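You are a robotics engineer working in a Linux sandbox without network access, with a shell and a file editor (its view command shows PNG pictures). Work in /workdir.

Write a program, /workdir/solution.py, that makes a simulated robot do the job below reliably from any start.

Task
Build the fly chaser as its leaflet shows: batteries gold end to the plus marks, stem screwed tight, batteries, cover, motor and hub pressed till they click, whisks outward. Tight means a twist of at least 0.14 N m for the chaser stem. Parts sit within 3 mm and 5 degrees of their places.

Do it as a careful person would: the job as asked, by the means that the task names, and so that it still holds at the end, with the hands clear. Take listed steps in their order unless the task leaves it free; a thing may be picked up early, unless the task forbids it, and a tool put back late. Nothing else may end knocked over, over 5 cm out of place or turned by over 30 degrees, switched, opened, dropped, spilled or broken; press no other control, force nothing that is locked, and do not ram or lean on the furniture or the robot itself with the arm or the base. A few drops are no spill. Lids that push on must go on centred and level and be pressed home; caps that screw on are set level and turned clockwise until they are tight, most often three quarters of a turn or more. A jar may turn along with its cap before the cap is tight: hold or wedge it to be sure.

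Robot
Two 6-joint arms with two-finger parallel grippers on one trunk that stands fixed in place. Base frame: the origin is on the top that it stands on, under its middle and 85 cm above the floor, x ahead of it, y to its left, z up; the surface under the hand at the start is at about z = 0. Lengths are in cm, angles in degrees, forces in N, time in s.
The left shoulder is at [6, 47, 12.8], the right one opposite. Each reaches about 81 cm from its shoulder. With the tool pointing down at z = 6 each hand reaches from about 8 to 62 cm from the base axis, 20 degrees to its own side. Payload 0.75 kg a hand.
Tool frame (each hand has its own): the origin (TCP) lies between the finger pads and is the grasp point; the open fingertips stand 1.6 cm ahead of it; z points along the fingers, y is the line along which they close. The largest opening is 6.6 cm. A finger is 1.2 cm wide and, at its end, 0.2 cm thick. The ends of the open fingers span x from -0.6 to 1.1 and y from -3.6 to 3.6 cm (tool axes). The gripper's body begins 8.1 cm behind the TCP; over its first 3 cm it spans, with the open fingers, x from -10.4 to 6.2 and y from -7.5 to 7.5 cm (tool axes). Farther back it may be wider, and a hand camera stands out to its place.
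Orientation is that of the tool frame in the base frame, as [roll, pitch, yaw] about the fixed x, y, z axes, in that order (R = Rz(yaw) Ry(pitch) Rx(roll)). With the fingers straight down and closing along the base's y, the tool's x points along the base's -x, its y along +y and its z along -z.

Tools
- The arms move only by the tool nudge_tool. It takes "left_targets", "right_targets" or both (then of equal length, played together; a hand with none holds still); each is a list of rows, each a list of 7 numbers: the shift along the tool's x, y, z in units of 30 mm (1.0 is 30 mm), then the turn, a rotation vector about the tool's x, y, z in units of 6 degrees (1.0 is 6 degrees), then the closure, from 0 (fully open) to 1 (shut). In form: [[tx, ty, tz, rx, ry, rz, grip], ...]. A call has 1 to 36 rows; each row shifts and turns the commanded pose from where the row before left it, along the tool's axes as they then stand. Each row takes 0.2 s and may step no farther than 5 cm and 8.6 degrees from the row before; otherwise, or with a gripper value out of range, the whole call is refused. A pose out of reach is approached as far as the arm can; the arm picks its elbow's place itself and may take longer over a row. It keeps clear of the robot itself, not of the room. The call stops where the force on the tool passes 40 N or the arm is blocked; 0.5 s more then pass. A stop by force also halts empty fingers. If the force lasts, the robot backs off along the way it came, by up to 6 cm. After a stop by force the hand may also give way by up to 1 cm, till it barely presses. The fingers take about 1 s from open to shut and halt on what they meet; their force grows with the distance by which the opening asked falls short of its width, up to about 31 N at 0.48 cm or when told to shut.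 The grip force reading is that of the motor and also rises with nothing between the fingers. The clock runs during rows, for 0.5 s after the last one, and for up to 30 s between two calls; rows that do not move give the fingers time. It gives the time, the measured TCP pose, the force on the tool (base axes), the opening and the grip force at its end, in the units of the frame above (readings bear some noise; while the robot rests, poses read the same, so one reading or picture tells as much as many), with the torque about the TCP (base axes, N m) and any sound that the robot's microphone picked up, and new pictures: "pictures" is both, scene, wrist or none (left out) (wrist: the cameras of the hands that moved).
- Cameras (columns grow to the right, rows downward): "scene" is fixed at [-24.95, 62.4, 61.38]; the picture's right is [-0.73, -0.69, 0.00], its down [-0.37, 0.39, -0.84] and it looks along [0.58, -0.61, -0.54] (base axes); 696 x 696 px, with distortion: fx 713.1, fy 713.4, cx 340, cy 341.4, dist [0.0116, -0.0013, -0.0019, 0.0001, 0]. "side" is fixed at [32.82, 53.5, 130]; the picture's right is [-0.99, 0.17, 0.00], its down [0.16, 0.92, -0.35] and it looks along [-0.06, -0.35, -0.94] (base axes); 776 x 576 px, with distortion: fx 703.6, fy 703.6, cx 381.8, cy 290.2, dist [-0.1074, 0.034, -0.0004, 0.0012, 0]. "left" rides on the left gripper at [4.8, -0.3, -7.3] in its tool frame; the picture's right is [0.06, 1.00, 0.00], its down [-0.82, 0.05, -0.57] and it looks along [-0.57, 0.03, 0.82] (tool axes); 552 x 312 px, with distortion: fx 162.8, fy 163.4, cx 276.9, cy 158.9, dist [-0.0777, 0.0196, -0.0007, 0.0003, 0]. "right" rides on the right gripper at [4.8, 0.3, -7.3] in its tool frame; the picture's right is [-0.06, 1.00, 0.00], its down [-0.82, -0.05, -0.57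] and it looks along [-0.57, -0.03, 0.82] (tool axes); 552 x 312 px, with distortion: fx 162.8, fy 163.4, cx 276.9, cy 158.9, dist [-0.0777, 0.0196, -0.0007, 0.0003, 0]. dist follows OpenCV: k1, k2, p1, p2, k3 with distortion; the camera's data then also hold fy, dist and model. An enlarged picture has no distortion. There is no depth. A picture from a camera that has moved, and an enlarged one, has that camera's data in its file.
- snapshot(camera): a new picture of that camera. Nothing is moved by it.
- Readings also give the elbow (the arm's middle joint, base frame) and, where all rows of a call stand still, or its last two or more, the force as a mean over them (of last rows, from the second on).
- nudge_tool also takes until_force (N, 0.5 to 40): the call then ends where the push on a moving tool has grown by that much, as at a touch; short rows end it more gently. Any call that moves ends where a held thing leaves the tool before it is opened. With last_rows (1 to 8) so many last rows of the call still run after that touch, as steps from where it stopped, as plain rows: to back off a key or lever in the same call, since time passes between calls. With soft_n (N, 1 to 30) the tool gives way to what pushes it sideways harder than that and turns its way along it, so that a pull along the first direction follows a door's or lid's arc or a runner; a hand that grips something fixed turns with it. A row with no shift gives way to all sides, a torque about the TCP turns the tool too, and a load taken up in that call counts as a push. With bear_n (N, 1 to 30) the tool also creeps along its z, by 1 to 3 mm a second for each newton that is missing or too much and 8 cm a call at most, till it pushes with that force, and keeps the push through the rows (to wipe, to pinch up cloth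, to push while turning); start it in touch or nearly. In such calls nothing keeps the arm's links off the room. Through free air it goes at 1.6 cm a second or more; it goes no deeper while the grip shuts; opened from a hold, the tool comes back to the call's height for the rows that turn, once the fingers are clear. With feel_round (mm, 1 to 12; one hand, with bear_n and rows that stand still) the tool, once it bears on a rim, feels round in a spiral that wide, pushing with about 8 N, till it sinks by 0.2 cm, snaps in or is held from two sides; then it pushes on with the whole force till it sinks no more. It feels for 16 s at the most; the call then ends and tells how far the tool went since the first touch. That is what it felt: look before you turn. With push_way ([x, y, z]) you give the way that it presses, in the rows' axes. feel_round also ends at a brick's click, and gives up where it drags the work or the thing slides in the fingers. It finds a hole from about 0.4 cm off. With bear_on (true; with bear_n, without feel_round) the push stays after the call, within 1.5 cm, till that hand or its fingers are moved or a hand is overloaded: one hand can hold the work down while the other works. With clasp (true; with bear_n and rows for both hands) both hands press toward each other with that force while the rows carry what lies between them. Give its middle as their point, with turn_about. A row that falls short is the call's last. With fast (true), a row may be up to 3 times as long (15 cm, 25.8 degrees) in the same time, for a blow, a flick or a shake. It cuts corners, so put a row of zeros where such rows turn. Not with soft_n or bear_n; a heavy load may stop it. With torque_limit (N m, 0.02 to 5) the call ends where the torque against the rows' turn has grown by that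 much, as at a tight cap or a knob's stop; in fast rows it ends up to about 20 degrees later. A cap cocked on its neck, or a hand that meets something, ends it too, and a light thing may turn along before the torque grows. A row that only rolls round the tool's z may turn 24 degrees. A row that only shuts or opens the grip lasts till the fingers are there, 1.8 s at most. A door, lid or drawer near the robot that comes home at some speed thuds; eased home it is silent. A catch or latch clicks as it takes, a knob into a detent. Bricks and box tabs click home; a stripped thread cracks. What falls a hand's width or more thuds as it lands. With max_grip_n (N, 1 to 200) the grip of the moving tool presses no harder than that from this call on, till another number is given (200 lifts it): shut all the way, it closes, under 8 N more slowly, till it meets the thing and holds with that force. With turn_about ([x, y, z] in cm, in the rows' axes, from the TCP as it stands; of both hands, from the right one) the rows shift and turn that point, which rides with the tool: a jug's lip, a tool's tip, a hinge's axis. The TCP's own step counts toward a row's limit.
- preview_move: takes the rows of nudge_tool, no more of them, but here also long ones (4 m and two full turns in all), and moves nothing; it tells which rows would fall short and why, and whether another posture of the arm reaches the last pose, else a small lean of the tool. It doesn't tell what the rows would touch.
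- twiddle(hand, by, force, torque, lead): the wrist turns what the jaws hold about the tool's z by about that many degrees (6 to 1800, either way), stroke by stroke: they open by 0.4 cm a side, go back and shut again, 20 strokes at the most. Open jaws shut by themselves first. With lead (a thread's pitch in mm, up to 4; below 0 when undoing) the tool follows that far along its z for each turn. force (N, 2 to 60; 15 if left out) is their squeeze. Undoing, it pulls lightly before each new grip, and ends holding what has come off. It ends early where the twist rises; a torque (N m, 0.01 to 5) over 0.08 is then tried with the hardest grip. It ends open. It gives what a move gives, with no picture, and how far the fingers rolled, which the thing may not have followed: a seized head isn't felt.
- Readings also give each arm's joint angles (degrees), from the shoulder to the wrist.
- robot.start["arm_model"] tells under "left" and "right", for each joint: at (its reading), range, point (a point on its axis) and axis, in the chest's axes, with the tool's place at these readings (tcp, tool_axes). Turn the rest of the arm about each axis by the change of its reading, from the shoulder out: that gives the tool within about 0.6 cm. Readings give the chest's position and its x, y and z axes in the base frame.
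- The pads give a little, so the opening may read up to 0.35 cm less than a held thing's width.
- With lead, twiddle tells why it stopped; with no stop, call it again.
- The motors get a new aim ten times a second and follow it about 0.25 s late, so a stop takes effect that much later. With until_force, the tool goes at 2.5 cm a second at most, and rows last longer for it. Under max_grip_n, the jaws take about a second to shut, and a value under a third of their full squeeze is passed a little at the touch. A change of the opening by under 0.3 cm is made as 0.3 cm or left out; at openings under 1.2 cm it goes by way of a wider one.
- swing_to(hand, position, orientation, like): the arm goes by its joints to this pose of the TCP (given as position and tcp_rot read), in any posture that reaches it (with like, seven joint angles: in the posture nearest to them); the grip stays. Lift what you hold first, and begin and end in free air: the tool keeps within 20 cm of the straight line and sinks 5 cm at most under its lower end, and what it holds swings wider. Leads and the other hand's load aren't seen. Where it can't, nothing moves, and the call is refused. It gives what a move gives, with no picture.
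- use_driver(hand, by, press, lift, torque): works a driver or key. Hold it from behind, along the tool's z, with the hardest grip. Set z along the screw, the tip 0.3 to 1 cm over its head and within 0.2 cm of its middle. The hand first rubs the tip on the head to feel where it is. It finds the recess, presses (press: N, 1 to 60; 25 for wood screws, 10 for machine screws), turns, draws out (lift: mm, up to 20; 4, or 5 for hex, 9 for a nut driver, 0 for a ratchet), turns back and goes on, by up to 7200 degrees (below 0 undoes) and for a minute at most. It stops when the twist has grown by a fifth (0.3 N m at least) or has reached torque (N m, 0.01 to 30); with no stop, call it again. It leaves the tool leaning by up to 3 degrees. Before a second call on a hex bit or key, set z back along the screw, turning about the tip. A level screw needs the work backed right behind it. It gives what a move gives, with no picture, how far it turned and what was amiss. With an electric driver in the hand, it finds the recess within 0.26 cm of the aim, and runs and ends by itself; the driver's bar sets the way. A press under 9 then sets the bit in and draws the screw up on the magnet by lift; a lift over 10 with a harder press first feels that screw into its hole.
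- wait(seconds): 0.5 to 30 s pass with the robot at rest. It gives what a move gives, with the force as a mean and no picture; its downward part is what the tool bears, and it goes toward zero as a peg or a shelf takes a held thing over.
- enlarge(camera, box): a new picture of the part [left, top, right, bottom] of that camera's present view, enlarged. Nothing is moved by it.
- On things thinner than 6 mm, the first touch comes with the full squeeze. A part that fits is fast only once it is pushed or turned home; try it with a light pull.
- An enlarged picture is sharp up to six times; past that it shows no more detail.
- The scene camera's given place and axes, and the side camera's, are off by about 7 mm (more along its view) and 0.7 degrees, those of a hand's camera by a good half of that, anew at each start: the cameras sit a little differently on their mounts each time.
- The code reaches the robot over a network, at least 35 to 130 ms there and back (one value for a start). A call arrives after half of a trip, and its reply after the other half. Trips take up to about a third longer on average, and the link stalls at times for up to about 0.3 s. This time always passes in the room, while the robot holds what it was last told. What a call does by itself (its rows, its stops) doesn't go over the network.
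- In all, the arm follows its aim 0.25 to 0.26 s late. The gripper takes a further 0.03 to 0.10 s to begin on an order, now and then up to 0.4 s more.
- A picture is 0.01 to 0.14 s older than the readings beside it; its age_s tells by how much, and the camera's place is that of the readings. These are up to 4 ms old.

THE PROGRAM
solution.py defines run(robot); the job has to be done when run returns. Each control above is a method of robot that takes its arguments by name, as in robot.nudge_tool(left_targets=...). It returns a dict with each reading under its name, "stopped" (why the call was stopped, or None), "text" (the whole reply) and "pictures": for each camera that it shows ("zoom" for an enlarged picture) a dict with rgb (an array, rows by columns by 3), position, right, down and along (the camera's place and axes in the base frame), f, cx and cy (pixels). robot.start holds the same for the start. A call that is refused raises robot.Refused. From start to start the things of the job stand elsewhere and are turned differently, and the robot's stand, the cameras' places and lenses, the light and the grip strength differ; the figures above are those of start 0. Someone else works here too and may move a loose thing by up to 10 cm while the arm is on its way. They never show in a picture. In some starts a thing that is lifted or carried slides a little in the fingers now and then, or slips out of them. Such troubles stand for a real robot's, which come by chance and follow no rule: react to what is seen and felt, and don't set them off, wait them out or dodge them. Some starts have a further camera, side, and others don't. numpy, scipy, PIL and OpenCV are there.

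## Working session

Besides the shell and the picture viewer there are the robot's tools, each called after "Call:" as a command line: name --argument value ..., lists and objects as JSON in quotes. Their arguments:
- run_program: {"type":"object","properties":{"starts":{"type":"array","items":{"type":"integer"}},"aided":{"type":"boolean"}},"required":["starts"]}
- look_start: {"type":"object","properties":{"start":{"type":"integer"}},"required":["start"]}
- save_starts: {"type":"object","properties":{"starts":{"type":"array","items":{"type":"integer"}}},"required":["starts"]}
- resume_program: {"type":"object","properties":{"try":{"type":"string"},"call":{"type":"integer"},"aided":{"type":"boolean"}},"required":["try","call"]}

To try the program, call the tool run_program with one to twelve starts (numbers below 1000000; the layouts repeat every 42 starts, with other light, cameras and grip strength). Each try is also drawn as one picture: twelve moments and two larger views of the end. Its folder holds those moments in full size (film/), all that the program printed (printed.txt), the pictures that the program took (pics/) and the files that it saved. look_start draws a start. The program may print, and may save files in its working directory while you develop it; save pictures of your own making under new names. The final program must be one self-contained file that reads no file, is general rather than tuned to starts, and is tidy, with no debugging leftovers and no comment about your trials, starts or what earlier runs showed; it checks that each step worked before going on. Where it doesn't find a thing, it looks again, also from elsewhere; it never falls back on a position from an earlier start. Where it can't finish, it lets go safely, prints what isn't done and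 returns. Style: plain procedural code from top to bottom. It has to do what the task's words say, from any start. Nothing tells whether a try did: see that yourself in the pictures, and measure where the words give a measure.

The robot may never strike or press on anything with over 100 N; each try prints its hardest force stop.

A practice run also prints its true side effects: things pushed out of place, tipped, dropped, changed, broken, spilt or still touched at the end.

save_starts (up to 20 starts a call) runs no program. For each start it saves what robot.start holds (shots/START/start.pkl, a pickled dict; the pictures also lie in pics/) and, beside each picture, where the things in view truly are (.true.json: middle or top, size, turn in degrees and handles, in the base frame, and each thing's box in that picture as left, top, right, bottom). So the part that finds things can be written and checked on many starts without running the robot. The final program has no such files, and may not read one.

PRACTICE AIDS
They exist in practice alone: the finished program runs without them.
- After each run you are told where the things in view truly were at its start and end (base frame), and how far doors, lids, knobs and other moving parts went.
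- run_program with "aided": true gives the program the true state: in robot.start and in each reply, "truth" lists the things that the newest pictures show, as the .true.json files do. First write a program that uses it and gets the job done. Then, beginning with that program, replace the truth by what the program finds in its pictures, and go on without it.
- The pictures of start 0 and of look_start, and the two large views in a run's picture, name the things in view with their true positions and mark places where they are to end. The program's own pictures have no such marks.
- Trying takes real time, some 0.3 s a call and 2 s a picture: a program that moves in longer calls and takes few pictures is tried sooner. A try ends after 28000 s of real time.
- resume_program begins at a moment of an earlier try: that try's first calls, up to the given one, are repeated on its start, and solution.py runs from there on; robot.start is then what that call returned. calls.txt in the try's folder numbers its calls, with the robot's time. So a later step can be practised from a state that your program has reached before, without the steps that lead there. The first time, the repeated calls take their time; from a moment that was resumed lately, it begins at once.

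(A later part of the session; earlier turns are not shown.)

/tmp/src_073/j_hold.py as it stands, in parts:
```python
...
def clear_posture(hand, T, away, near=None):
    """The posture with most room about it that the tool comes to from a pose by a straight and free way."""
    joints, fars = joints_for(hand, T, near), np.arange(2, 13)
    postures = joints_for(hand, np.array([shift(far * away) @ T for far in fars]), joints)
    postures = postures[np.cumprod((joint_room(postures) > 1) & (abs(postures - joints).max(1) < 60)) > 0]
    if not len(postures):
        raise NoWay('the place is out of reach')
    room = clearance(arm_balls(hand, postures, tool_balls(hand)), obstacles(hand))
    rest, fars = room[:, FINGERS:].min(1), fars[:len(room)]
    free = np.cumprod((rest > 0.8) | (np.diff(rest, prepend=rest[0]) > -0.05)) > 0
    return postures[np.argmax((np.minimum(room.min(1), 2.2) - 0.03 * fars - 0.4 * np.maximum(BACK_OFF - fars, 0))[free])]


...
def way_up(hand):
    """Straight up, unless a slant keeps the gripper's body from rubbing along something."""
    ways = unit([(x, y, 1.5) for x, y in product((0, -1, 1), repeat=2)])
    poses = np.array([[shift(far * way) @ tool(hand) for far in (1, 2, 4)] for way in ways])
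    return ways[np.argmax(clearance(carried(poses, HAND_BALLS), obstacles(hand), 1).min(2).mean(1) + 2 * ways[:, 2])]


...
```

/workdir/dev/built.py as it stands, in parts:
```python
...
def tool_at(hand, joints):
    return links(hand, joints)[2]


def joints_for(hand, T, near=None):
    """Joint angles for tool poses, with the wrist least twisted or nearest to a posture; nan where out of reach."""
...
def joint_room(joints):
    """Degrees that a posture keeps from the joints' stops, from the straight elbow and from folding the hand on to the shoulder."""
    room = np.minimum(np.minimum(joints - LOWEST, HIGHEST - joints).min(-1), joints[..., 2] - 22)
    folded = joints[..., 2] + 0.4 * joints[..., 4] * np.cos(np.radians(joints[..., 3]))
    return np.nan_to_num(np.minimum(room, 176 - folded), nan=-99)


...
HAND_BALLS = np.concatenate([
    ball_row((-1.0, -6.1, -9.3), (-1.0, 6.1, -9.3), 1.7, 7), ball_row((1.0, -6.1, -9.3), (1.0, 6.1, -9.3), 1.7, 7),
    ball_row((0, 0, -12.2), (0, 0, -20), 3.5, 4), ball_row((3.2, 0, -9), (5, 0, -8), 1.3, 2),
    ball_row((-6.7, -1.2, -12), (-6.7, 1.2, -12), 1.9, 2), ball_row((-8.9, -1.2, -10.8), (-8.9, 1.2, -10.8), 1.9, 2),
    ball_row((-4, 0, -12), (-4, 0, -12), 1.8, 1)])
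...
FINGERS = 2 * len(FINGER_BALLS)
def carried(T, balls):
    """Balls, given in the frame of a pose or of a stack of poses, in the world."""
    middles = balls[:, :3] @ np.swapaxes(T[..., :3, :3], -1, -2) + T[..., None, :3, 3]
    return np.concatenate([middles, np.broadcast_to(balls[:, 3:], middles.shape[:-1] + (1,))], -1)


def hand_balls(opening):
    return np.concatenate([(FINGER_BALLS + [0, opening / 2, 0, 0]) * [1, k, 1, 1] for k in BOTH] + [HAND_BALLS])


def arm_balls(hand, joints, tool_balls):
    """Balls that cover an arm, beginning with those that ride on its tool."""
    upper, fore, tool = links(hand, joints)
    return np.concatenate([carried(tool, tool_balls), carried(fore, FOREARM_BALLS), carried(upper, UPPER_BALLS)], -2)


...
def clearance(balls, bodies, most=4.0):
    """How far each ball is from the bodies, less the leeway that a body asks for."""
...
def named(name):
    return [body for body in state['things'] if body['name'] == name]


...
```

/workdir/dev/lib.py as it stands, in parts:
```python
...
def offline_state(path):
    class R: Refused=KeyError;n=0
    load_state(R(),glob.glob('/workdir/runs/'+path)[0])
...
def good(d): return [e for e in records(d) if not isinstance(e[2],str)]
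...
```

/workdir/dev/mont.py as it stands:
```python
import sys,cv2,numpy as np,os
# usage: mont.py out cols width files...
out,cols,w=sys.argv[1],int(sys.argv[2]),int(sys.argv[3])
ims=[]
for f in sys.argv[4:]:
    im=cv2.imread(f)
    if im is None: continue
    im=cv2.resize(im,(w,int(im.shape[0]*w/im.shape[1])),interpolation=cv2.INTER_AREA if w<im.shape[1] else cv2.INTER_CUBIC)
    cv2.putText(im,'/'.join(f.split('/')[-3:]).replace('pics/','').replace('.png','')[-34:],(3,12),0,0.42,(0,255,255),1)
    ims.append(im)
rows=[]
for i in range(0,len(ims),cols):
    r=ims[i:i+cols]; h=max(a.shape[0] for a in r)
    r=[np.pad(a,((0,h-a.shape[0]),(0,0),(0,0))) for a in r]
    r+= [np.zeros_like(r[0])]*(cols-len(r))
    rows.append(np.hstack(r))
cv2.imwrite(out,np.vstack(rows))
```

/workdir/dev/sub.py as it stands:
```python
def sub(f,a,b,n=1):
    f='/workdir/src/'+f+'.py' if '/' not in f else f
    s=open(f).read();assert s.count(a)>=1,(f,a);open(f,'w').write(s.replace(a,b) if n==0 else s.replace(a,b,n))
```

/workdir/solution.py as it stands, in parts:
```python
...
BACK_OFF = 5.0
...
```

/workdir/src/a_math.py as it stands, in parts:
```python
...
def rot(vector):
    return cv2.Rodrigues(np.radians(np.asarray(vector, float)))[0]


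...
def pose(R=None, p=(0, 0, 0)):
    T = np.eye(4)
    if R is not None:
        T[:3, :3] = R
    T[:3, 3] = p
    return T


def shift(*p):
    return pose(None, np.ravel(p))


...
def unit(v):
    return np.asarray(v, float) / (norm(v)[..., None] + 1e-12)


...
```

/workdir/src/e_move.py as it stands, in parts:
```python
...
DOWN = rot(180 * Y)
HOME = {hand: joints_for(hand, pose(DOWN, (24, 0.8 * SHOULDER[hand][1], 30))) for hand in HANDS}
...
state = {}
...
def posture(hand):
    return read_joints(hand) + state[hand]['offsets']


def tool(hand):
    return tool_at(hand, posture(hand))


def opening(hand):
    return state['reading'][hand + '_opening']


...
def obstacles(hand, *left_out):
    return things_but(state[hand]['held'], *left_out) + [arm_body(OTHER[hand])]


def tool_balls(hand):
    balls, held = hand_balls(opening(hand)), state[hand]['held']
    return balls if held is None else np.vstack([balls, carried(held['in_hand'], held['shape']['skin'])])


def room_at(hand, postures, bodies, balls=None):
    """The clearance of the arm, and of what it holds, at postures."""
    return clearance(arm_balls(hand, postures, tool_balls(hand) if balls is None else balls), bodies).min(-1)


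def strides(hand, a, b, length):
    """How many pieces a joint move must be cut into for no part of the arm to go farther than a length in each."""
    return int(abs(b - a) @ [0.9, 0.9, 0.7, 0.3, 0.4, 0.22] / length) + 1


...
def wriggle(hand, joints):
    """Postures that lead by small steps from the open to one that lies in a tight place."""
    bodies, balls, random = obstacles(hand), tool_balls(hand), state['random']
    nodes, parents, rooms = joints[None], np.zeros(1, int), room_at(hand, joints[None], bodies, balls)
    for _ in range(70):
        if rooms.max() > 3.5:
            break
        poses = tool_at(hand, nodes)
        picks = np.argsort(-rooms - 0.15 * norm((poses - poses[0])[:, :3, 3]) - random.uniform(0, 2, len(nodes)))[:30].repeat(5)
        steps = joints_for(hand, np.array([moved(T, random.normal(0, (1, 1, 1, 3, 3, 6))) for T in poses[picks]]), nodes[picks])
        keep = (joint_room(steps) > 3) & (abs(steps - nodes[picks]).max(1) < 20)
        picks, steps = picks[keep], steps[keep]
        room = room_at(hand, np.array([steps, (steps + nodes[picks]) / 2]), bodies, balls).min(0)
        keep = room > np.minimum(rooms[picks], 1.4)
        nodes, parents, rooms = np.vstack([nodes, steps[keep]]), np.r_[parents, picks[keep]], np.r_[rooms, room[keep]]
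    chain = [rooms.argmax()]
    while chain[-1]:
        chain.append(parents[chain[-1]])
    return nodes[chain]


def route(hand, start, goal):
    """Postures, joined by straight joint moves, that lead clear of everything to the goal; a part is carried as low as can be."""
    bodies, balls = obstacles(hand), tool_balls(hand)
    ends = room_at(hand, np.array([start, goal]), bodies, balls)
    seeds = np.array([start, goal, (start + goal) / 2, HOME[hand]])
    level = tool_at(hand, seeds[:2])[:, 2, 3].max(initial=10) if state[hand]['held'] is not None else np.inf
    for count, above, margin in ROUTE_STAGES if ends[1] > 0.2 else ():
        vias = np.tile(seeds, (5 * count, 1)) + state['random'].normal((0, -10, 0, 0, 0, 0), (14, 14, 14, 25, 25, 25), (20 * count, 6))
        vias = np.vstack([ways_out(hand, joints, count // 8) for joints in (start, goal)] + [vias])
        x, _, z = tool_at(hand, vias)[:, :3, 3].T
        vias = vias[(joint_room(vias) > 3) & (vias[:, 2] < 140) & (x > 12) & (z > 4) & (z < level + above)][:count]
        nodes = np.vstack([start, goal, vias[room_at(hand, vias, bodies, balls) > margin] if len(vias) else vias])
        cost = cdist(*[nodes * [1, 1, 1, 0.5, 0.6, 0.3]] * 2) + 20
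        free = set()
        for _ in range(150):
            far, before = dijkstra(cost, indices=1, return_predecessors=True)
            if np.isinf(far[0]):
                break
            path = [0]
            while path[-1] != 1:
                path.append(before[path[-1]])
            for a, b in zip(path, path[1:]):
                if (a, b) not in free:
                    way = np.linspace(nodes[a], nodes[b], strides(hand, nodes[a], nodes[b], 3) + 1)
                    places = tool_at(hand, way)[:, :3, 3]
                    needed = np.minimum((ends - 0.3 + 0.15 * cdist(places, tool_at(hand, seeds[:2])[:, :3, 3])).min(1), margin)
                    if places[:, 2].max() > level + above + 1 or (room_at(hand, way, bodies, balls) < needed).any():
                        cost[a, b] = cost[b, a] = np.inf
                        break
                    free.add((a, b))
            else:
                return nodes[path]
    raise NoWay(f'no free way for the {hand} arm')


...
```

```bash
cd /workdir && P=runs/075_start857619/pics; for n in 1307 1325 1326 1331 1334 1346 1349 1350 1351 1355 1358; do python3 -c "
import json;d=json.load(open('$P/${n}_zoom.json'));print($n,{k:d[k] for k in d if k in('position','along','right','f','cx','cy')})"; done; python3 dev/mont.py /tmp/a.png 2 800 $(for n in 1326 1331 1334 1351; do echo $P/${n}_zoom.png; done)
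```

```text
1307 {'position': [42.03, 29.97, 13.39], 'right': [0.9673, -0.1774, 0.1813], 'along': [0.2097, 0.1564, -0.9652], 'f': 409.7, 'cx': 278.6, 'cy': 331.1}
1325 {'position': [42.53, 33.07, 15.87], 'right': [0.974, -0.1297, 0.1859], 'along': [0.2007, 0.1122, -0.9732], 'f': 342.1, 'cx': 264.3, 'cy': 252.4}
1326 {'position': [42.53, 33.07, 15.88], 'right': [0.974, -0.1297, 0.186], 'along': [0.2008, 0.1122, -0.9732], 'f': 201.1, 'cx': 251.8, 'cy': 212.3}
1331 {'position': [25.28, 5.43, 15.67], 'right': [0.1888, 0.4615, 0.8668], 'along': [0.7565, 0.4944, -0.428], 'f': 922.2, 'cx': -2.5, 'cy': 517.5}
1334 {'position': [44.29, 1.87, 10.82], 'right': [-0.9753, 0.1999, -0.0936], 'along': [0.1627, 0.9376, 0.3071], 'f': 932.5, 'cx': 138.3, 'cy': 554.9}
1346 {'position': [15.22, -4.22, 32.82], 'right': [-0.8225, 0.3788, 0.4244], 'along': [0.2502, 0.9109, -0.3282], 'f': 190.6, 'cx': 286.0, 'cy': 200.5}
1349 {'position': [34.75, -0.25, 29.43], 'right': [0.7652, -0.0017, -0.6437], 'along': [-0.6166, 0.2856, -0.7337], 'f': 184.1, 'cx': 290.0, 'cy': 193.0}
1350 {'position': [42.64, 33.4, 20.39], 'right': [0.9804, -0.1112, 0.1626], 'along': [0.1752, 0.1145, -0.9778], 'f': 361.0, 'cx': 270.9, 'cy': 256.2}
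1351 {'position': [42.64, 33.4, 20.4], 'right': [0.9804, -0.1111, 0.1626], 'along': [0.1752, 0.1145, -0.9778], 'f': 233.4, 'cx': 272.0, 'cy': 246.7}
1355 {'position': [23.93, 5.34, 16.08], 'right': [-0.1057, 0.6343, 0.7659], 'along': [0.8401, 0.469, -0.2725], 'f': 923.6, 'cx': -49.8, 'cy': 495.3}
1358 {'position': [25.83, 12.61, 13.17], 'right': [-0.1449, 0.5544, 0.8195], 'along': [0.926, 0.3678, -0.0852], 'f': 643.3, 'cx': 89.8, 'cy': 484.2}
```

View /tmp/a.png

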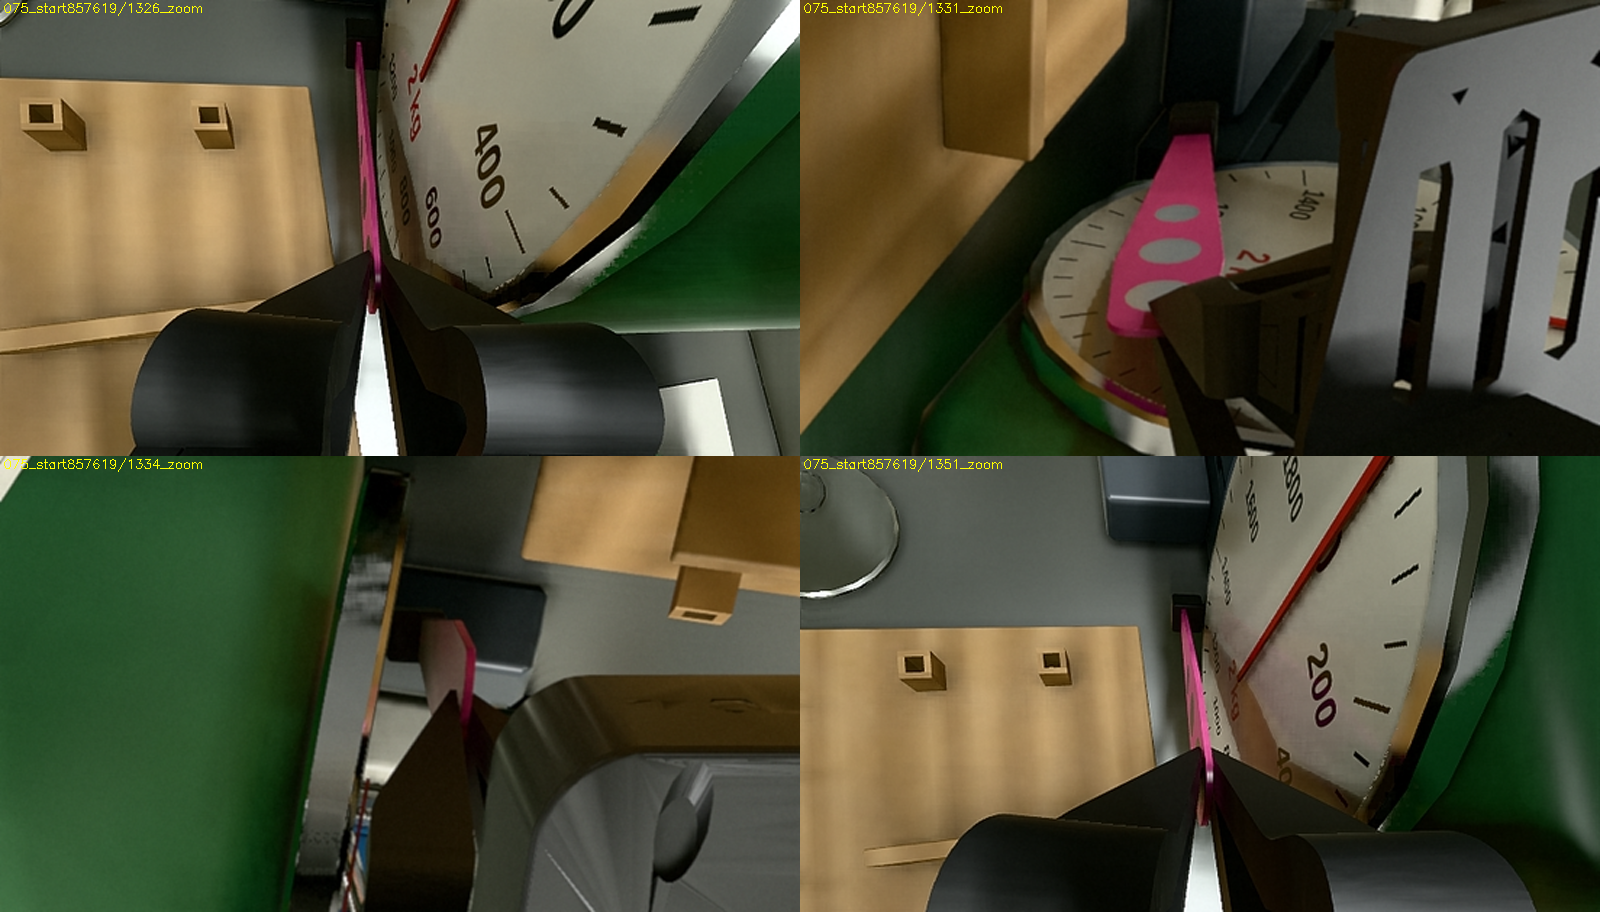

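```bash
cd /workdir && cp -r src /tmp/src_074 && grep -n "def wriggle" -A68 src/e_move.py | cut -c1-160 | grep -n "debug\|note"; grep -n "def way_up" -A8 src/j_hold.py; cat dev/sub.py; cat > /tmp/ed.py <<'E'
exec(open('/workdir/dev/sub.py').read())
sub('e_move','''def room_at(hand, postures, bodies, balls=None):
    """The clearance of the arm, and of what it holds, at postures."""
    return clearance(arm_balls(hand, postures, tool_balls(hand) if balls is None else balls), bodies).min(-1)
''','''def room_at(hand, postures, bodies, balls=None):
    """The clearance of the arm, and of what it holds, at postures."""
    return clearance(arm_balls(hand, postures, tool_balls(hand) if balls is None else balls), bodies).min(-1)


def least_rooms(hand, ends, bodies, balls):
    """The clearance that each of the arm's balls has to keep between postures, however little another ball has at them."""
    return np.minimum(clearance(arm_balls(hand, ends, balls), bodies).min(0) - 0.3, 0.7)
''')
sub('e_move','''    for _ in range(70):
        if rooms.max() > 3.5:''','''    least = least_rooms(hand, nodes, bodies, balls)
    for _ in range(70):
        if rooms.max() > 3.5:''')
sub('e_move','''        room = room_at(hand, np.array([steps, (steps + nodes[picks]) / 2]), bodies, balls).min(0)
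        keep = room > np.minimum(rooms[picks], 1.4)
''','''        each = clearance(arm_balls(hand, np.array([steps, (steps + nodes[picks]) / 2]), balls), bodies).min(0)
        room = each.min(1)
        keep = (room > np.minimum(rooms[picks], 1.4)) & (each > least).all(1)
''')
sub('e_move','''    ends = room_at(hand, np.array([start, goal]), bodies, balls)
    seeds = np.array([start, goal, (start + goal) / 2, HOME[hand]])
''','''    seeds = np.array([start, goal, (start + goal) / 2, HOME[hand]])
    ends, least = room_at(hand, seeds[:2], bodies, balls), least_rooms(hand, seeds[:2], bodies, balls)
''')
sub('e_move','''strides(hand, nodes[a], nodes[b], 3) + 1)''','''strides(hand, nodes[a], nodes[b], 3 if ends.min() > 1.3 else 1.5) + 1)''')
sub('e_move','''                    if places[:, 2].max() > level + above + 1 or (room_at(hand, way, bodies, balls) < needed).any():
''','''                    if places[:, 2].max() > level + above + 1 or (
                            clearance(arm_balls(hand, way, balls), bodies) < np.maximum(needed[:, None], least)).any():
''')
sub('j_hold','''    """Straight up, unless a slant keeps the gripper's body from rubbing along something."""
    ways = unit([(x, y, 1.5) for x, y in product((0, -1, 1), repeat=2)])
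    poses = np.array([[shift(far * way) @ tool(hand) for far in (1, 2, 4)] for way in ways])
    return ways[np.argmax(clearance(carried(poses, HAND_BALLS), obstacles(hand), 1).min(2).mean(1) + 2 * ways[:, 2])]
''','''    """Straight up, unless a slant keeps the gripper's body from rubbing along something, or the fingers along an appliance."""
    ways = unit([(x, y, 1.5) for x, y in product((0, -1, 1), repeat=2)] + [-tool(hand)[:3, 2]])
    balls = carried(np.array([[shift(far * way) @ tool(hand) for far in (1, 2, 4, 7)] for way in ways]), hand_balls(opening(hand)))
    room = np.minimum(clearance(balls[:, :, FINGERS:], obstacles(hand), 1).min(2), clearance(balls, named('scale') + named('printer'), 1).min(2))
    return ways[np.argmax(room.mean(1) + 2 * ways[:, 2])]
''')
E
python3 /tmp/ed.py && cat > /tmp/t1.py <<'E'
exec(open('/workdir/dev/lib.py').read())
d='073_start5859'
offline_state(d+'/ck_0905_whisk.pkl');L=good('/workdir/runs/'+d)
h='left';w=state[h]['held'];print(w is not None)
state['reading']=L[904][2];w['T']=tool(h)@w['in_hand']
way=way_up(h);print(way)
q=clear_posture(h,tool(h),way,posture(h));print(tool_at(h,q)[:3,3],room_at(h,q,obstacles(h)))
goal=HOME[h]
sc=named('scale')
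def check(path):
    W=np.vstack([np.linspace(a,b,40) for a,b in zip(path,path[1:])])
    c=clearance(arm_balls(h,W,hand_balls(opening(h))),sc)
    return len(path),'fing %.2f rest %.2f'%(c[:,:FINGERS].min(),c[:,FINGERS:].min())
for name,start in(('new',q),('old',joints_for(h,shift(3.3*Z)@tool(h),posture(h))),('old2',joints_for(h,shift(7.8*Z)@tool(h),posture(h)))):
  c=clearance(arm_balls(h,start,hand_balls(opening(h))),sc);print(name,c[:FINGERS].min(),c[FINGERS:].min())
  for goal in(joints_for(h,pose(rot(-40*X)@DOWN,(28,0,21))),joints_for(h,pose(DOWN,(33,28,14)))):
    for k in range(3):
        t=time.time()
        try:print('  route',check(route(h,start,goal)),round(time.time()-t,1))
        except NoWay as e:
            t1=time.time()-t;a,b=wriggle(h,start),wriggle(h,goal)
            try:print('  wriggle',check(np.vstack([a[::-1],route(h,a[0],b[0]),b[1:]])),round(t1,1),round(time.time()-t,1))
            except NoWay as e:print('  ',e)
E
python3 /tmp/t1.py
```

```text
62:327-        note('wriggle')  # debug
213:def way_up(hand):
214-    """Straight up, unless a slant keeps the gripper's body from rubbing along something."""
215-    ways = unit([(x, y, 1.5) for x, y in product((0, -1, 1), repeat=2)])
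216-    poses = np.array([[shift(far * way) @ tool(hand) for far in (1, 2, 4)] for way in ways])
217-    return ways[np.argmax(clearance(carried(poses, HAND_BALLS), obstacles(hand), 1).min(2).mean(1) + 2 * ways[:, 2])]
218-
219-
220-def pick_up(body, goals):
221-    plan = choose_pick(body, goals)
def sub(f,a,b,n=1):
    f='/workdir/src/'+f+'.py' if '/' not in f else f
    s=open(f).read();assert s.count(a)>=1,(f,a);open(f,'w').write(s.replace(a,b) if n==0 else s.replace(a,b,n))
True
[-0.55  0.    0.83]
[44.04 34.68  4.71] -0.06731796
new -0.06731796 1.2871218
  wriggle (11, 'fing -0.07 rest 1.29') 8.5 9.0
  route (4, 'fing -0.07 rest 1.29') 0.9
  wriggle (11, 'fing -0.07 rest 1.04') 8.7 9.3
  route (3, 'fing -0.07 rest 1.29') 0.9
  route (3, 'fing -0.07 rest 1.25') 5.3
  route (4, 'fing -0.07 rest 0.92') 1.1
old -0.84166205 1.5072958
  route (4, 'fing -0.84 rest 1.51') 1.8
  route (4, 'fing -0.84 rest 1.51') 1.9
  route (4, 'fing -0.84 rest 1.34') 2.0
  route (3, 'fing -0.84 rest 1.09') 0.1
  route (4, 'fing -0.84 rest 1.51') 6.4
  route (3, 'fing -0.84 rest 1.49') 2.5
old2 -0.25938833 -0.5036896
  wriggle (10, 'fing -0.26 rest -0.64') 7.5 8.1
  route (4, 'fing -0.26 rest -0.50') 7.3
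  route (5, 'fing -0.26 rest -0.50') 0.6
  route (3, 'fing -0.26 rest -0.50') 0.5
  wriggle (11, 'fing -0.26 rest -0.50') 6.5 6.8
  wriggle (12, 'fing -0.26 rest -0.50') 6.2 6.6
```

```bash
cd /workdir && cat > /tmp/t2.py <<'E'
exec(open('/workdir/dev/lib.py').read())
d='073_start5859'
offline_state(d+'/ck_0905_whisk.pkl');L=good('/workdir/runs/'+d)
h='left';w=state[h]['held']
state['reading']=L[904][2];w['T']=tool(h)@w['in_hand']
n=len(hand_balls(1));m=len(tool_balls(h))
for way in (Z,unit([-1,0,1.5]),unit([-1,-1,1.5]),-tool(h)[:3,2]):
    print(way)
    P=joints_for(h,np.array([shift(f*way)@tool(h) for f in range(0,13)]),posture(h))
    B=arm_balls(h,P,tool_balls(h));c=clearance(B,obstacles(h))
    print(' fing',c[:,:FINGERS].min(1));print(' body',c[:,FINGERS:n].min(1));print(' held',c[:,n:m].min(1));print(' arm ',c[:,m:].min(1), joint_room(P).min())
E
python3 /tmp/t2.py
```

```text
[0. 0. 1.]
 fing [-0.76 -0.81 -0.83 -0.84 -0.85 -0.68 -0.38 -0.39 -0.17 -0.03  0.21 -0.73 -1.06]
 body [ 0.2   0.19  0.68  1.32  1.54  1.64  0.7  -0.15 -0.51 -0.38  0.1   0.4   1.05]
 held [-0.37 -0.4  -0.41 -0.42 -0.46 -0.6  -0.63 -0.64 -0.65 -0.66 -0.67 -0.69 -0.53]
 arm  [4. 4. 4. 4. 4. 4. 4. 4. 4. 4. 4. 4. 4.] 31.74600312093405
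[-0.55  0.    0.83]
 fing [-0.76 -0.47 -0.07  0.43  0.94  1.47  2.01  2.55  3.09  3.63  4.    4.    4.  ]
 body [0.2  0.74 1.29 1.83 2.07 2.1  2.31 2.53 1.87 1.29 0.9  0.86 1.13]
 held [-0.37  0.16  0.7   0.62  0.39  0.9   1.44  1.99  2.53  3.07  3.62  4.    4.  ]
 arm  [4. 4. 4. 4. 4. 4. 4. 4. 4. 4. 4. 4. 4.] 35.5475932146895
[-0.49 -0.49  0.73]
 fing [-0.76 -0.32  0.33  1.    1.67  2.35  3.03  3.71  4.    4.    4.    4.    4.  ]
 body [0.2  0.75 1.36 2.08 2.88 3.73 3.73 3.74 3.95 4.   4.   4.   4.  ]
 held [-0.37  0.03  0.34 -0.29 -0.04  0.4   0.84  1.29  1.73  2.17  2.62  3.06  3.51]
 arm  [4. 4. 4. 4. 4. 4. 4. 4. 4. 4. 4. 4. 4.] 31.20145871233484
[-0.09 -0.67  0.74]
 fing [-0.76 -0.33  0.09  0.36  0.79  1.15  1.5   1.99  2.55  3.16  3.79  4.    4.  ]
 body [0.2  0.62 1.56 2.44 2.74 3.13 2.73 2.55 2.63 2.95 3.46 4.   4.  ]
 held [-0.37 -0.38 -0.34 -0.59 -0.62 -0.66 -0.7  -0.74 -0.78 -0.82 -0.86 -0.9  -0.93]
 arm  [4. 4. 4. 4. 4. 4. 4. 4. 4. 4. 4. 4. 4.] 26.97761013155518
```

```bash
cd /workdir && grep -n "def clear_posture" -A14 src/j_hold.py | grep -c debug; cat > /tmp/ed.py <<'E'
exec(open('/workdir/dev/sub.py').read())
sub('j_hold','''    room = clearance(arm_balls(hand, postures, tool_balls(hand)), obstacles(hand))
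    rest, fars = room[:, FINGERS:].min(1), fars[:len(room)]
    free = np.cumprod((rest > 0.8) | (np.diff(rest, prepend=rest[0]) > -0.05)) > 0
    return postures[np.argmax((np.minimum(room.min(1), 2.2) - 0.03 * fars - 0.4 * np.maximum(BACK_OFF - fars, 0))[free])]
''','''    bodies = obstacles(hand)
    for balls, least in ((HAND_BALLS, 0.8), (tool_balls(hand)[FINGERS:], 0.3)):
        room = room_at(hand, postures, bodies, balls)
        postures = postures[np.cumprod((room > least) | (np.diff(room, prepend=room[0]) > -0.05)) > 0]
    room, fars = room_at(hand, postures, bodies), fars[:len(postures)]
    return postures[np.argmax(np.minimum(room, 2.2) - 0.03 * fars - 0.4 * np.maximum(BACK_OFF - fars, 0))]
''')
E
python3 /tmp/ed.py && python3 /tmp/t1.py | head -10; cp dev/full.py solution.py
```

```text
0
True
[-0.55  0.    0.83]
[41.27 34.68  8.87] 1.9871409
new 2.5457664 2.5280154
  route (4, 'fing 2.55 rest 2.38') 0.8
  route (4, 'fing 2.55 rest 2.41') 0.3
  route (5, 'fing 2.55 rest 2.53') 0.4
  route (4, 'fing 2.55 rest 2.31') 0.8
  route (3, 'fing 2.55 rest 2.41') 0.1
  route (4, 'fing 2.55 rest 2.33') 0.1
```

Call:
run_program --starts '[857619,716886,815134,8421,8463,8403]' --aided true

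```text
start 857619: the program ran to its end; ended at 1175 s after 1061 calls; force stops 0; side effects: none; picture: runs/076_start857619/film.png
truly, at the start (base frame, cm): fly chaser base middle [22.3, 16.8, 2.9], turned 123.0 degrees; pink fly whisk middle [31.5, 34.1, 2.4], turned -102.0 degrees; pink fly whisk middle [45.9, 40.4, 1.2], turned -95.0 degrees; chaser battery middle [34.6, 52.6, 0.7], turned -32.0 degrees; chaser battery middle [14.8, 31.3, 0.7], turned 105.0 degrees; battery cover middle [26.0, 1.9, 2.8], turned 81.0 degrees; chaser stem middle [37.7, 1.0, 7.5], turned 90.0 degrees; motor head middle [41.9, -2.7, 2.4], turned 121.0 degrees; red rotor hub middle [29.5, -6.6, 1.6], turned -179.0 degrees; impulse bag sealer film dial middle [49.9, -49.5, 5.6], turned to 0.0 degrees (shut 0.0, open 90.0); wafer rolls bag middle [31.9, -38.9, 1.3]; impulse bag sealer press arm middle [55.0, -31.4, 13.2], turned to -24.0 degrees (shut -24.0, open 0.0); market dial scale pan middle [55.2, 40.2, 20.3], slid to 0.0 (shut 0.0, open 1.6); impulse bag sealer middle [50.0, -35.0, 4.3], turned -90.0 degrees; label printer print button middle [51.0, 54.5, 7.8], slid to -0.0 (shut 0.0, open 0.2); cookie can lid middle [26.5, 53.5, 0.2], turned 90.0 degrees
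truly, at the end (base frame, cm): fly chaser base middle [21.9, 16.9, 2.9], turned 119.0 degrees; pink fly whisk middle [12.4, 25.6, 21.5], turned 149.0 degrees; pink fly whisk middle [27.2, 16.6, 21.4], turned -31.0 degrees; chaser battery middle [22.0, 13.5, 4.1], turned 118.0 degrees; chaser battery middle [24.8, 15.1, 4.1], turned 120.0 degrees; battery cover middle [23.4, 14.3, 5.0], turned -60.0 degrees; chaser stem middle [19.7, 20.9, 10.1], turned -127.0 degrees; motor head middle [19.7, 21.0, 18.3], turned -124.0 degrees; red rotor hub middle [19.8, 21.1, 20.7], turned 149.0 degrees; wafer rolls bag middle [31.9, -38.9, 1.3]; market dial scale pan middle [55.4, 40.8, 20.3], slid to -0.0 (shut 0.0, open 1.6); cookie can lid middle [26.5, 53.5, 0.2], turned 90.0 degrees; order card middle [28.0, -22.0, 0.0], turned -90.0 degrees; impulse bag sealer press arm middle [55.0, -31.4, 13.2], turned to -24.0 degrees (shut -24.0, open 0.0); empty cookie can middle [27.0, 64.0, 5.0], turned 90.0 degrees; small parts board middle [32.2, 16.1, 1.6], turned -90.0 degrees
truly, parts that move: impulse bag sealer film dial turns from 0 (shut) to 90 (open) degrees: 0 at the start, 0 to 0 on the way, 0 at the end; impulse bag sealer press arm turns from -24 (shut) to 0 (open) degrees: -24 at the start, -24 to -24 on the way, -24 at the end; market dial scale pan slides from 0 (shut) to 16 (open) mm: 0 at the start, 0 to 0 on the way, -0 at the end; label printer print button slides from 0 (shut) to 2 (open) mm: -0 at the start, -0 to -0 on the way, -0 at the end; label printer roll cover turns from 0 (shut) to 100 (open) degrees: -0 at the start, -0 to -0 on the way, -0 at the end
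whisk: the whisk is not where it was seen
whisk: there is no place to lay the whisk down

start 716886: the program ran to its end; ended at 1439 s after 1430 calls; force stops 2, the hardest at 41 N; side effects: none; picture: runs/076_start716886/film.png
truly, at the start (base frame, cm): fly chaser base middle [20.7, 4.7, 2.8], turned -45.0 degrees; pink fly whisk middle [44.1, 30.0, 0.8], turned 96.0 degrees; pink fly whisk middle [38.7, 36.6, 1.0], turned 95.0 degrees; chaser battery middle [21.6, 30.6, 1.5], turned -114.0 degrees; chaser battery middle [30.9, 29.0, 1.5], turned 89.0 degrees; battery cover middle [19.7, -24.3, 2.5], turned 88.0 degrees; chaser stem middle [37.7, -9.0, 7.5], turned 90.0 degrees; motor head middle [46.7, -10.8, 1.7], turned 16.0 degrees; red rotor hub middle [32.3, -9.7, 1.6], turned 26.0 degrees; label printer print button middle [51.0, 44.5, 7.8], slid to -0.0 (shut 0.0, open 0.2); label printer roll cover middle [58.3, 47.0, 10.4], turned to -0.0 degrees (shut 0.0, open 100.0); small parts board middle [32.2, 6.0, 1.6], turned -90.0 degrees; label printer middle [53.3, 47.0, 5.1], turned -90.0 degrees; fly chaser leaflet middle [58.0, -4.5, 13.3], turned -90.0 degrees; market dial scale pan middle [64.3, 27.4, 20.3], slid to -0.0 (shut 0.0, open 1.6); can seamer lifting lever middle [47.8, 67.0, 12.4], turned to 0.0 degrees (shut 0.0, open 50.0)
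truly, at the end (base frame, cm): fly chaser base middle [20.4, 5.2, 2.7], turned -42.0 degrees; pink fly whisk middle [28.4, -3.7, 22.2], turned -44.0 degrees; pink fly whisk middle [16.1, 8.4, 20.8], turned 135.0 degrees; chaser battery middle [17.0, 6.0, 3.7], turned -42.0 degrees; chaser battery middle [19.1, 8.4, 3.8], turned -42.0 degrees; battery cover middle [18.0, 7.2, 4.6], turned -43.0 degrees; chaser stem middle [23.2, 2.2, 10.2], turned -16.0 degrees; motor head middle [22.5, 2.3, 18.4], turned 110.0 degrees; red rotor hub middle [22.3, 2.3, 20.8], turned -44.0 degrees; cookie can lid middle [26.5, 43.5, 0.2], turned 90.0 degrees; order card middle [28.0, -32.0, 0.0], turned -90.0 degrees; empty cookie can middle [27.0, 54.0, 5.0], turned 90.0 degrees; wafer rolls bag middle [31.9, -48.9, 1.3]; cookie can lid middle [27.0, 65.0, 10.2], turned 90.0 degrees; impulse bag sealer press arm middle [55.0, -41.4, 13.2], turned to -24.0 degrees (shut -24.0, open 0.0); label printer print button middle [51.0, 44.5, 7.8], slid to -0.0 (shut 0.0, open 0.2)
truly, parts that move: label printer print button slides from 0 (shut) to 2 (open) mm: -0 at the start, -0 to -0 on the way, -0 at the end; label printer roll cover turns from 0 (shut) to 100 (open) degrees: -0 at the start, -0 to -0 on the way, -0 at the end; market dial scale pan slides from 0 (shut) to 16 (open) mm: -0 at the start, -0 to -0 on the way, -0 at the end; can seamer lifting lever turns from 0 (shut) to 50 (open) degrees: 0 at the start, 0 to 0 on the way, 0 at the end; impulse bag sealer press arm turns from -24 (shut) to 0 (open) degrees: -24 at the start, -24 to -24 on the way, -24 at the end; impulse bag sealer film dial turns from 0 (shut) to 90 (open) degrees: 0 at the start, 0 to 0 on the way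, 0 at the end
stem: the stem is not where it should be

start 815134: the program ran to its end; ended at 1255 s after 1177 calls; force stops 0; side effects: none; picture: runs/076_start815134/film.png
truly, at the start (base frame, cm): fly chaser base middle [22.4, 10.7, 2.8], turned -10.0 degrees; pink fly whisk middle [32.2, 27.4, 2.4], turned -90.0 degrees; pink fly whisk middle [41.1, 21.3, 2.0], turned 91.0 degrees; chaser battery middle [26.7, 36.0, 1.5], turned -78.0 degrees; chaser battery middle [24.6, 22.0, 1.9], turned -90.0 degrees; battery cover middle [28.9, -9.3, 2.8], turned -3.0 degrees; chaser stem middle [37.7, -9.0, 7.5], turned 90.0 degrees; motor head middle [39.4, -22.9, 2.4], turned -166.0 degrees; red rotor hub middle [27.8, -27.3, 1.0], turned 165.0 degrees; market dial scale pan middle [56.9, 29.7, 20.3], slid to 0.0 (shut 0.0, open 1.6); small parts board middle [32.2, 6.0, 1.6], turned -90.0 degrees; market dial scale middle [56.6, 29.7, 8.5], turned -84.0 degrees; fly chaser leaflet middle [58.8, -4.8, 13.3], turned -90.0 degrees; label printer print button middle [51.0, 44.5, 7.8], slid to -0.0 (shut 0.0, open 0.2); cookie can lid middle [26.5, 43.5, 0.2], turned 90.0 degrees; order card middle [28.0, -32.0, 0.0], turned -90.0 degrees
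truly, at the end (base frame, cm): fly chaser base middle [21.9, 11.1, 2.8], turned -17.0 degrees; pink fly whisk middle [17.1, 7.8, 21.0], turned -167.0 degrees; pink fly whisk middle [34.0, 11.8, 21.9], turned 13.0 degrees; chaser battery middle [19.5, 13.5, 3.9], turned -17.0 degrees; chaser battery middle [18.6, 10.4, 3.8], turned -17.0 degrees; battery cover middle [19.0, 12.0, 4.7], turned 163.0 degrees; chaser stem middle [26.1, 9.8, 10.1], turned 85.0 degrees; motor head middle [25.7, 9.8, 18.3], turned -141.0 degrees; red rotor hub middle [25.6, 9.8, 20.7], turned -167.0 degrees; cookie can lid middle [26.5, 43.5, 0.2], turned 90.0 degrees; order card middle [28.0, -32.0, 0.0], turned -90.0 degrees; empty cookie can middle [27.0, 54.0, 5.0], turned 90.0 degrees; wafer rolls bag middle [32.0, -48.9, 1.3]; cookie can lid middle [27.0, 65.0, 10.2], turned 90.0 degrees; market dial scale pan middle [56.9, 29.7, 20.3], slid to 0.0 (shut 0.0, open 1.6); impulse bag sealer press arm middle [55.0, -41.4, 13.2], turned to -24.0 degrees (shut -24.0, open 0.0)
truly, parts that move: market dial scale pan slides from 0 (shut) to 16 (open) mm: 0 at the start, 0 to 0 on the way, 0 at the end; label printer print button slides from 0 (shut) to 2 (open) mm: -0 at the start, -0 to -0 on the way, -0 at the end; impulse bag sealer press arm turns from -24 (shut) to 0 (open) degrees: -24 at the start, -24 to -24 on the way, -24 at the end; impulse bag sealer film dial turns from 0 (shut) to 90 (open) degrees: 0 at the start, 0 to 0 on the way, 0 at the end; label printer roll cover turns from 0 (shut) to 100 (open) degrees: -0 at the start, -0 to -0 on the way, -0 at the end

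start 8421: the program ran to its end; ended at 1182 s after 1059 calls; force stops 0; side effects: none; picture: runs/076_start8421/film.png
truly, at the start (base frame, cm): fly chaser base middle [22.3, 16.8, 2.9], turned 123.0 degrees; pink fly whisk middle [31.5, 34.1, 2.4], turned -102.0 degrees; pink fly whisk middle [45.9, 40.4, 1.2], turned -95.0 degrees; chaser battery middle [34.5, 52.5, 0.7], turned -32.0 degrees; chaser battery middle [14.8, 31.3, 0.7], turned 105.0 degrees; battery cover middle [26.0, 1.9, 2.8], turned 81.0 degrees; chaser stem middle [37.7, 1.0, 7.5], turned 90.0 degrees; motor head middle [41.9, -2.7, 2.4], turned 121.0 degrees; red rotor hub middle [29.5, -6.6, 1.6], turned -179.0 degrees; impulse bag sealer film dial middle [49.9, -49.5, 5.6], turned to 0.0 degrees (shut 0.0, open 90.0); wafer rolls bag middle [31.9, -38.9, 1.3]; impulse bag sealer press arm middle [55.0, -31.4, 13.2], turned to -24.0 degrees (shut -24.0, open 0.0); market dial scale pan middle [55.2, 40.2, 20.3], slid to 0.0 (shut 0.0, open 1.6); impulse bag sealer middle [50.0, -35.0, 4.3], turned -90.0 degrees; ribbon reel middle [47.0, -65.0, 1.1], turned 90.0 degrees; cookie can lid middle [26.5, 53.5, 0.2], turned 90.0 degrees
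truly, at the end (base frame, cm): fly chaser base middle [22.2, 16.9, 2.9], turned 122.0 degrees; pink fly whisk middle [24.7, 13.6, 21.4], turned -56.0 degrees; pink fly whisk middle [15.0, 28.0, 21.5], turned 124.0 degrees; chaser battery middle [22.5, 13.5, 4.1], turned 121.0 degrees; chaser battery middle [25.2, 15.2, 4.1], turned 123.0 degrees; battery cover middle [23.8, 14.4, 5.0], turned -58.0 degrees; chaser stem middle [19.8, 20.8, 10.1], turned -64.0 degrees; motor head middle [19.8, 20.8, 18.3], turned -83.0 degrees; red rotor hub middle [19.8, 20.8, 20.7], turned 124.0 degrees; wafer rolls bag middle [31.9, -38.9, 1.3]; market dial scale pan middle [55.7, 40.8, 20.3], slid to -0.0 (shut 0.0, open 1.6); cookie can lid middle [26.5, 53.5, 0.2], turned 90.0 degrees; order card middle [28.0, -22.0, 0.0], turned -90.0 degrees; impulse bag sealer press arm middle [55.0, -31.4, 13.2], turned to -24.0 degrees (shut -24.0, open 0.0); empty cookie can middle [27.0, 64.0, 5.0], turned 90.0 degrees; small parts board middle [32.2, 16.1, 1.6], turned -90.0 degrees
truly, parts that move: impulse bag sealer film dial turns from 0 (shut) to 90 (open) degrees: 0 at the start, 0 to 0 on the way, 0 at the end; impulse bag sealer press arm turns from -24 (shut) to 0 (open) degrees: -24 at the start, -24 to -24 on the way, -24 at the end; market dial scale pan slides from 0 (shut) to 16 (open) mm: 0 at the start, 0 to 0 on the way, -0 at the end; label printer print button slides from 0 (shut) to 2 (open) mm: -0 at the start, -0 to -0 on the way, -0 at the end; label printer roll cover turns from 0 (shut) to 100 (open) degrees: -0 at the start, -0 to -0 on the way, -0 at the end; can seamer lifting lever turns from 0 (shut) to 50 (open) degrees: 0 at the start, 0 to 0 on the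 way, 0 at the end

start 8463: the program ran to its end; ended at 1356 s after 1396 calls; force stops 1, the hardest at 40 N; side effects: none; picture: runs/076_start8463/film.png
truly, at the start (base frame, cm): fly chaser base middle [22.3, 16.8, 2.9], turned 123.0 degrees; pink fly whisk middle [31.5, 34.1, 2.4], turned -102.0 degrees; pink fly whisk middle [45.9, 40.4, 1.2], turned -95.0 degrees; chaser battery middle [34.5, 52.5, 0.7], turned -32.0 degrees; chaser battery middle [14.8, 31.3, 0.7], turned 105.0 degrees; battery cover middle [26.0, 1.9, 2.8], turned 81.0 degrees; chaser stem middle [37.7, 1.0, 7.5], turned 90.0 degrees; motor head middle [41.9, -2.7, 2.4], turned 121.0 degrees; red rotor hub middle [29.5, -6.6, 1.6], turned -179.0 degrees; impulse bag sealer film dial middle [49.9, -49.5, 5.6], turned to 0.0 degrees (shut 0.0, open 90.0); wafer rolls bag middle [31.9, -38.9, 1.3]; impulse bag sealer press arm middle [55.0, -31.4, 13.2], turned to -24.0 degrees (shut -24.0, open 0.0); impulse bag sealer middle [50.0, -35.0, 4.3], turned -90.0 degrees; ribbon reel middle [47.0, -65.0, 1.1], turned 90.0 degrees; market dial scale pan middle [55.2, 40.2, 20.3], slid to 0.0 (shut 0.0, open 1.6); order card middle [28.0, -22.0, 0.0], turned -90.0 degrees
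truly, at the end (base frame, cm): fly chaser base middle [22.0, 16.9, 2.9], turned 121.0 degrees; pink fly whisk middle [31.5, 34.2, 2.4], turned -102.0 degrees; pink fly whisk middle [45.9, 40.4, 1.2], turned -95.0 degrees; chaser battery middle [22.2, 13.5, 4.1], turned 121.0 degrees; chaser battery middle [24.9, 15.1, 4.1], turned 120.0 degrees; battery cover middle [23.6, 14.3, 5.0], turned -59.0 degrees; chaser stem middle [19.7, 20.8, 10.1], turned 98.0 degrees; motor head middle [20.5, 20.7, 18.9], turned -116.0 degrees; red rotor hub middle [29.5, -6.5, 1.6], turned -179.0 degrees; wafer rolls bag middle [31.9, -38.9, 1.3]; market dial scale pan middle [55.2, 40.2, 20.3], slid to 0.0 (shut 0.0, open 1.6); cookie can lid middle [26.5, 53.5, 0.2], turned 90.0 degrees; order card middle [28.0, -22.0, 0.0], turned -90.0 degrees; impulse bag sealer press arm middle [55.0, -31.4, 13.2], turned to -24.0 degrees (shut -24.0, open 0.0); empty cookie can middle [27.0, 64.0, 5.0], turned 90.0 degrees; small parts board middle [32.2, 16.1, 1.6], turned -90.0 degrees
truly, parts that move: impulse bag sealer film dial turns from 0 (shut) to 90 (open) degrees: 0 at the start, 0 to 0 on the way, 0 at the end; impulse bag sealer press arm turns from -24 (shut) to 0 (open) degrees: -24 at the start, -24 to -24 on the way, -24 at the end; market dial scale pan slides from 0 (shut) to 16 (open) mm: 0 at the start, 0 to 0 on the way, 0 at the end; label printer print button slides from 0 (shut) to 2 (open) mm: -0 at the start, -0 to -0 on the way, -0 at the end; label printer roll cover turns from 0 (shut) to 100 (open) degrees: -0 at the start, -0 to -0 on the way, -0 at the end
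motor: the motor is not where it should be
motor: the motor slipped out of the fingers
motor: the motor is not in sight
motor: the motor is not in sight
motor: the motor is not in sight
motor: the motor is not in sight
motor: the motor is not in sight
motor: the motor is not in sight
motor: the motor is not in sight
motor: the motor is not in sight
motor: the motor is not in sight
motor: the motor is not in sight
motor: the motor is not in sight
motor: the motor is not in sight
motor: the motor is not in sight
Giving up: the motor is not home. Not fitted: motor, hub, whisk, whisk.

start 8403: the program ran to its end; ended at 1297 s after 1105 calls; force stops 1, the hardest at 40 N; side effects: none; picture: runs/076_start8403/film.png
truly, at the start (base frame, cm): fly chaser base middle [27.1, 12.9, 2.9], turned 12.0 degrees; pink fly whisk middle [32.2, 27.4, 2.4], turned -90.0 degrees; pink fly whisk middle [40.5, 18.4, 1.2], turned -99.0 degrees; chaser battery middle [27.8, 25.9, 1.5], turned 95.0 degrees; chaser battery middle [21.9, 37.6, 1.4], turned -78.0 degrees; battery cover middle [27.4, -9.4, 2.8], turned -113.0 degrees; chaser stem middle [37.7, -9.0, 7.5], turned 90.0 degrees; motor head middle [42.0, -4.1, 2.4], turned -111.0 degrees; red rotor hub middle [34.4, -24.0, 1.6], turned 27.0 degrees; market dial scale pan middle [56.8, 29.0, 20.3], slid to 0.0 (shut 0.0, open 1.6); small parts board middle [32.2, 6.0, 1.6], turned -90.0 degrees; market dial scale middle [56.5, 29.1, 8.5], turned -102.0 degrees; fly chaser leaflet middle [56.8, -4.6, 13.3], turned -90.0 degrees; cookie can lid middle [26.5, 43.5, 0.2], turned 90.0 degrees; label printer roll cover middle [58.3, 47.0, 10.4], turned to -0.0 degrees (shut 0.0, open 100.0); label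 printer middle [53.2, 47.0, 5.1], turned -90.0 degrees
truly, at the end (base frame, cm): fly chaser base middle [27.1, 13.0, 2.9], turned 13.0 degrees; pink fly whisk middle [25.6, 20.3, 21.3], turned 133.0 degrees; pink fly whisk middle [37.5, 7.7, 21.4], turned -47.0 degrees; chaser battery middle [24.5, 10.8, 4.1], turned 13.0 degrees; chaser battery middle [23.8, 13.9, 4.1], turned 13.0 degrees; battery cover middle [24.1, 12.3, 5.0], turned 13.0 degrees; chaser stem middle [31.5, 14.0, 10.1], turned 106.0 degrees; motor head middle [31.5, 14.0, 18.3], turned -121.0 degrees; red rotor hub middle [31.5, 14.0, 20.7], turned 133.0 degrees; cookie can lid middle [26.5, 43.5, 0.2], turned 90.0 degrees; empty cookie can middle [27.0, 54.0, 5.0], turned 90.0 degrees; order card middle [28.0, -32.0, 0.0], turned -90.0 degrees; wafer rolls bag middle [32.0, -48.9, 1.3]; cookie can lid middle [27.0, 65.0, 10.2], turned 90.0 degrees; market dial scale pan middle [56.8, 29.0, 20.3], slid to 0.0 (shut 0.0, open 1.6); label printer print button middle [51.0, 44.5, 7.8], slid to -0.0 (shut 0.0, open 0.2)
truly, parts that move: market dial scale pan slides from 0 (shut) to 16 (open) mm: 0 at the start, 0 to 0 on the way, 0 at the end; label printer roll cover turns from 0 (shut) to 100 (open) degrees: -0 at the start, -0 to -0 on the way, -0 at the end; label printer print button slides from 0 (shut) to 2 (open) mm: -0 at the start, -0 to -0 on the way, -0 at the end; impulse bag sealer press arm turns from -24 (shut) to 0 (open) degrees: -24 at the start, -24 to -24 on the way, -24 at the end; impulse bag sealer film dial turns from 0 (shut) to 90 (open) degrees: 0 at the start, 0 to 0 on the way, 0 at the end
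```

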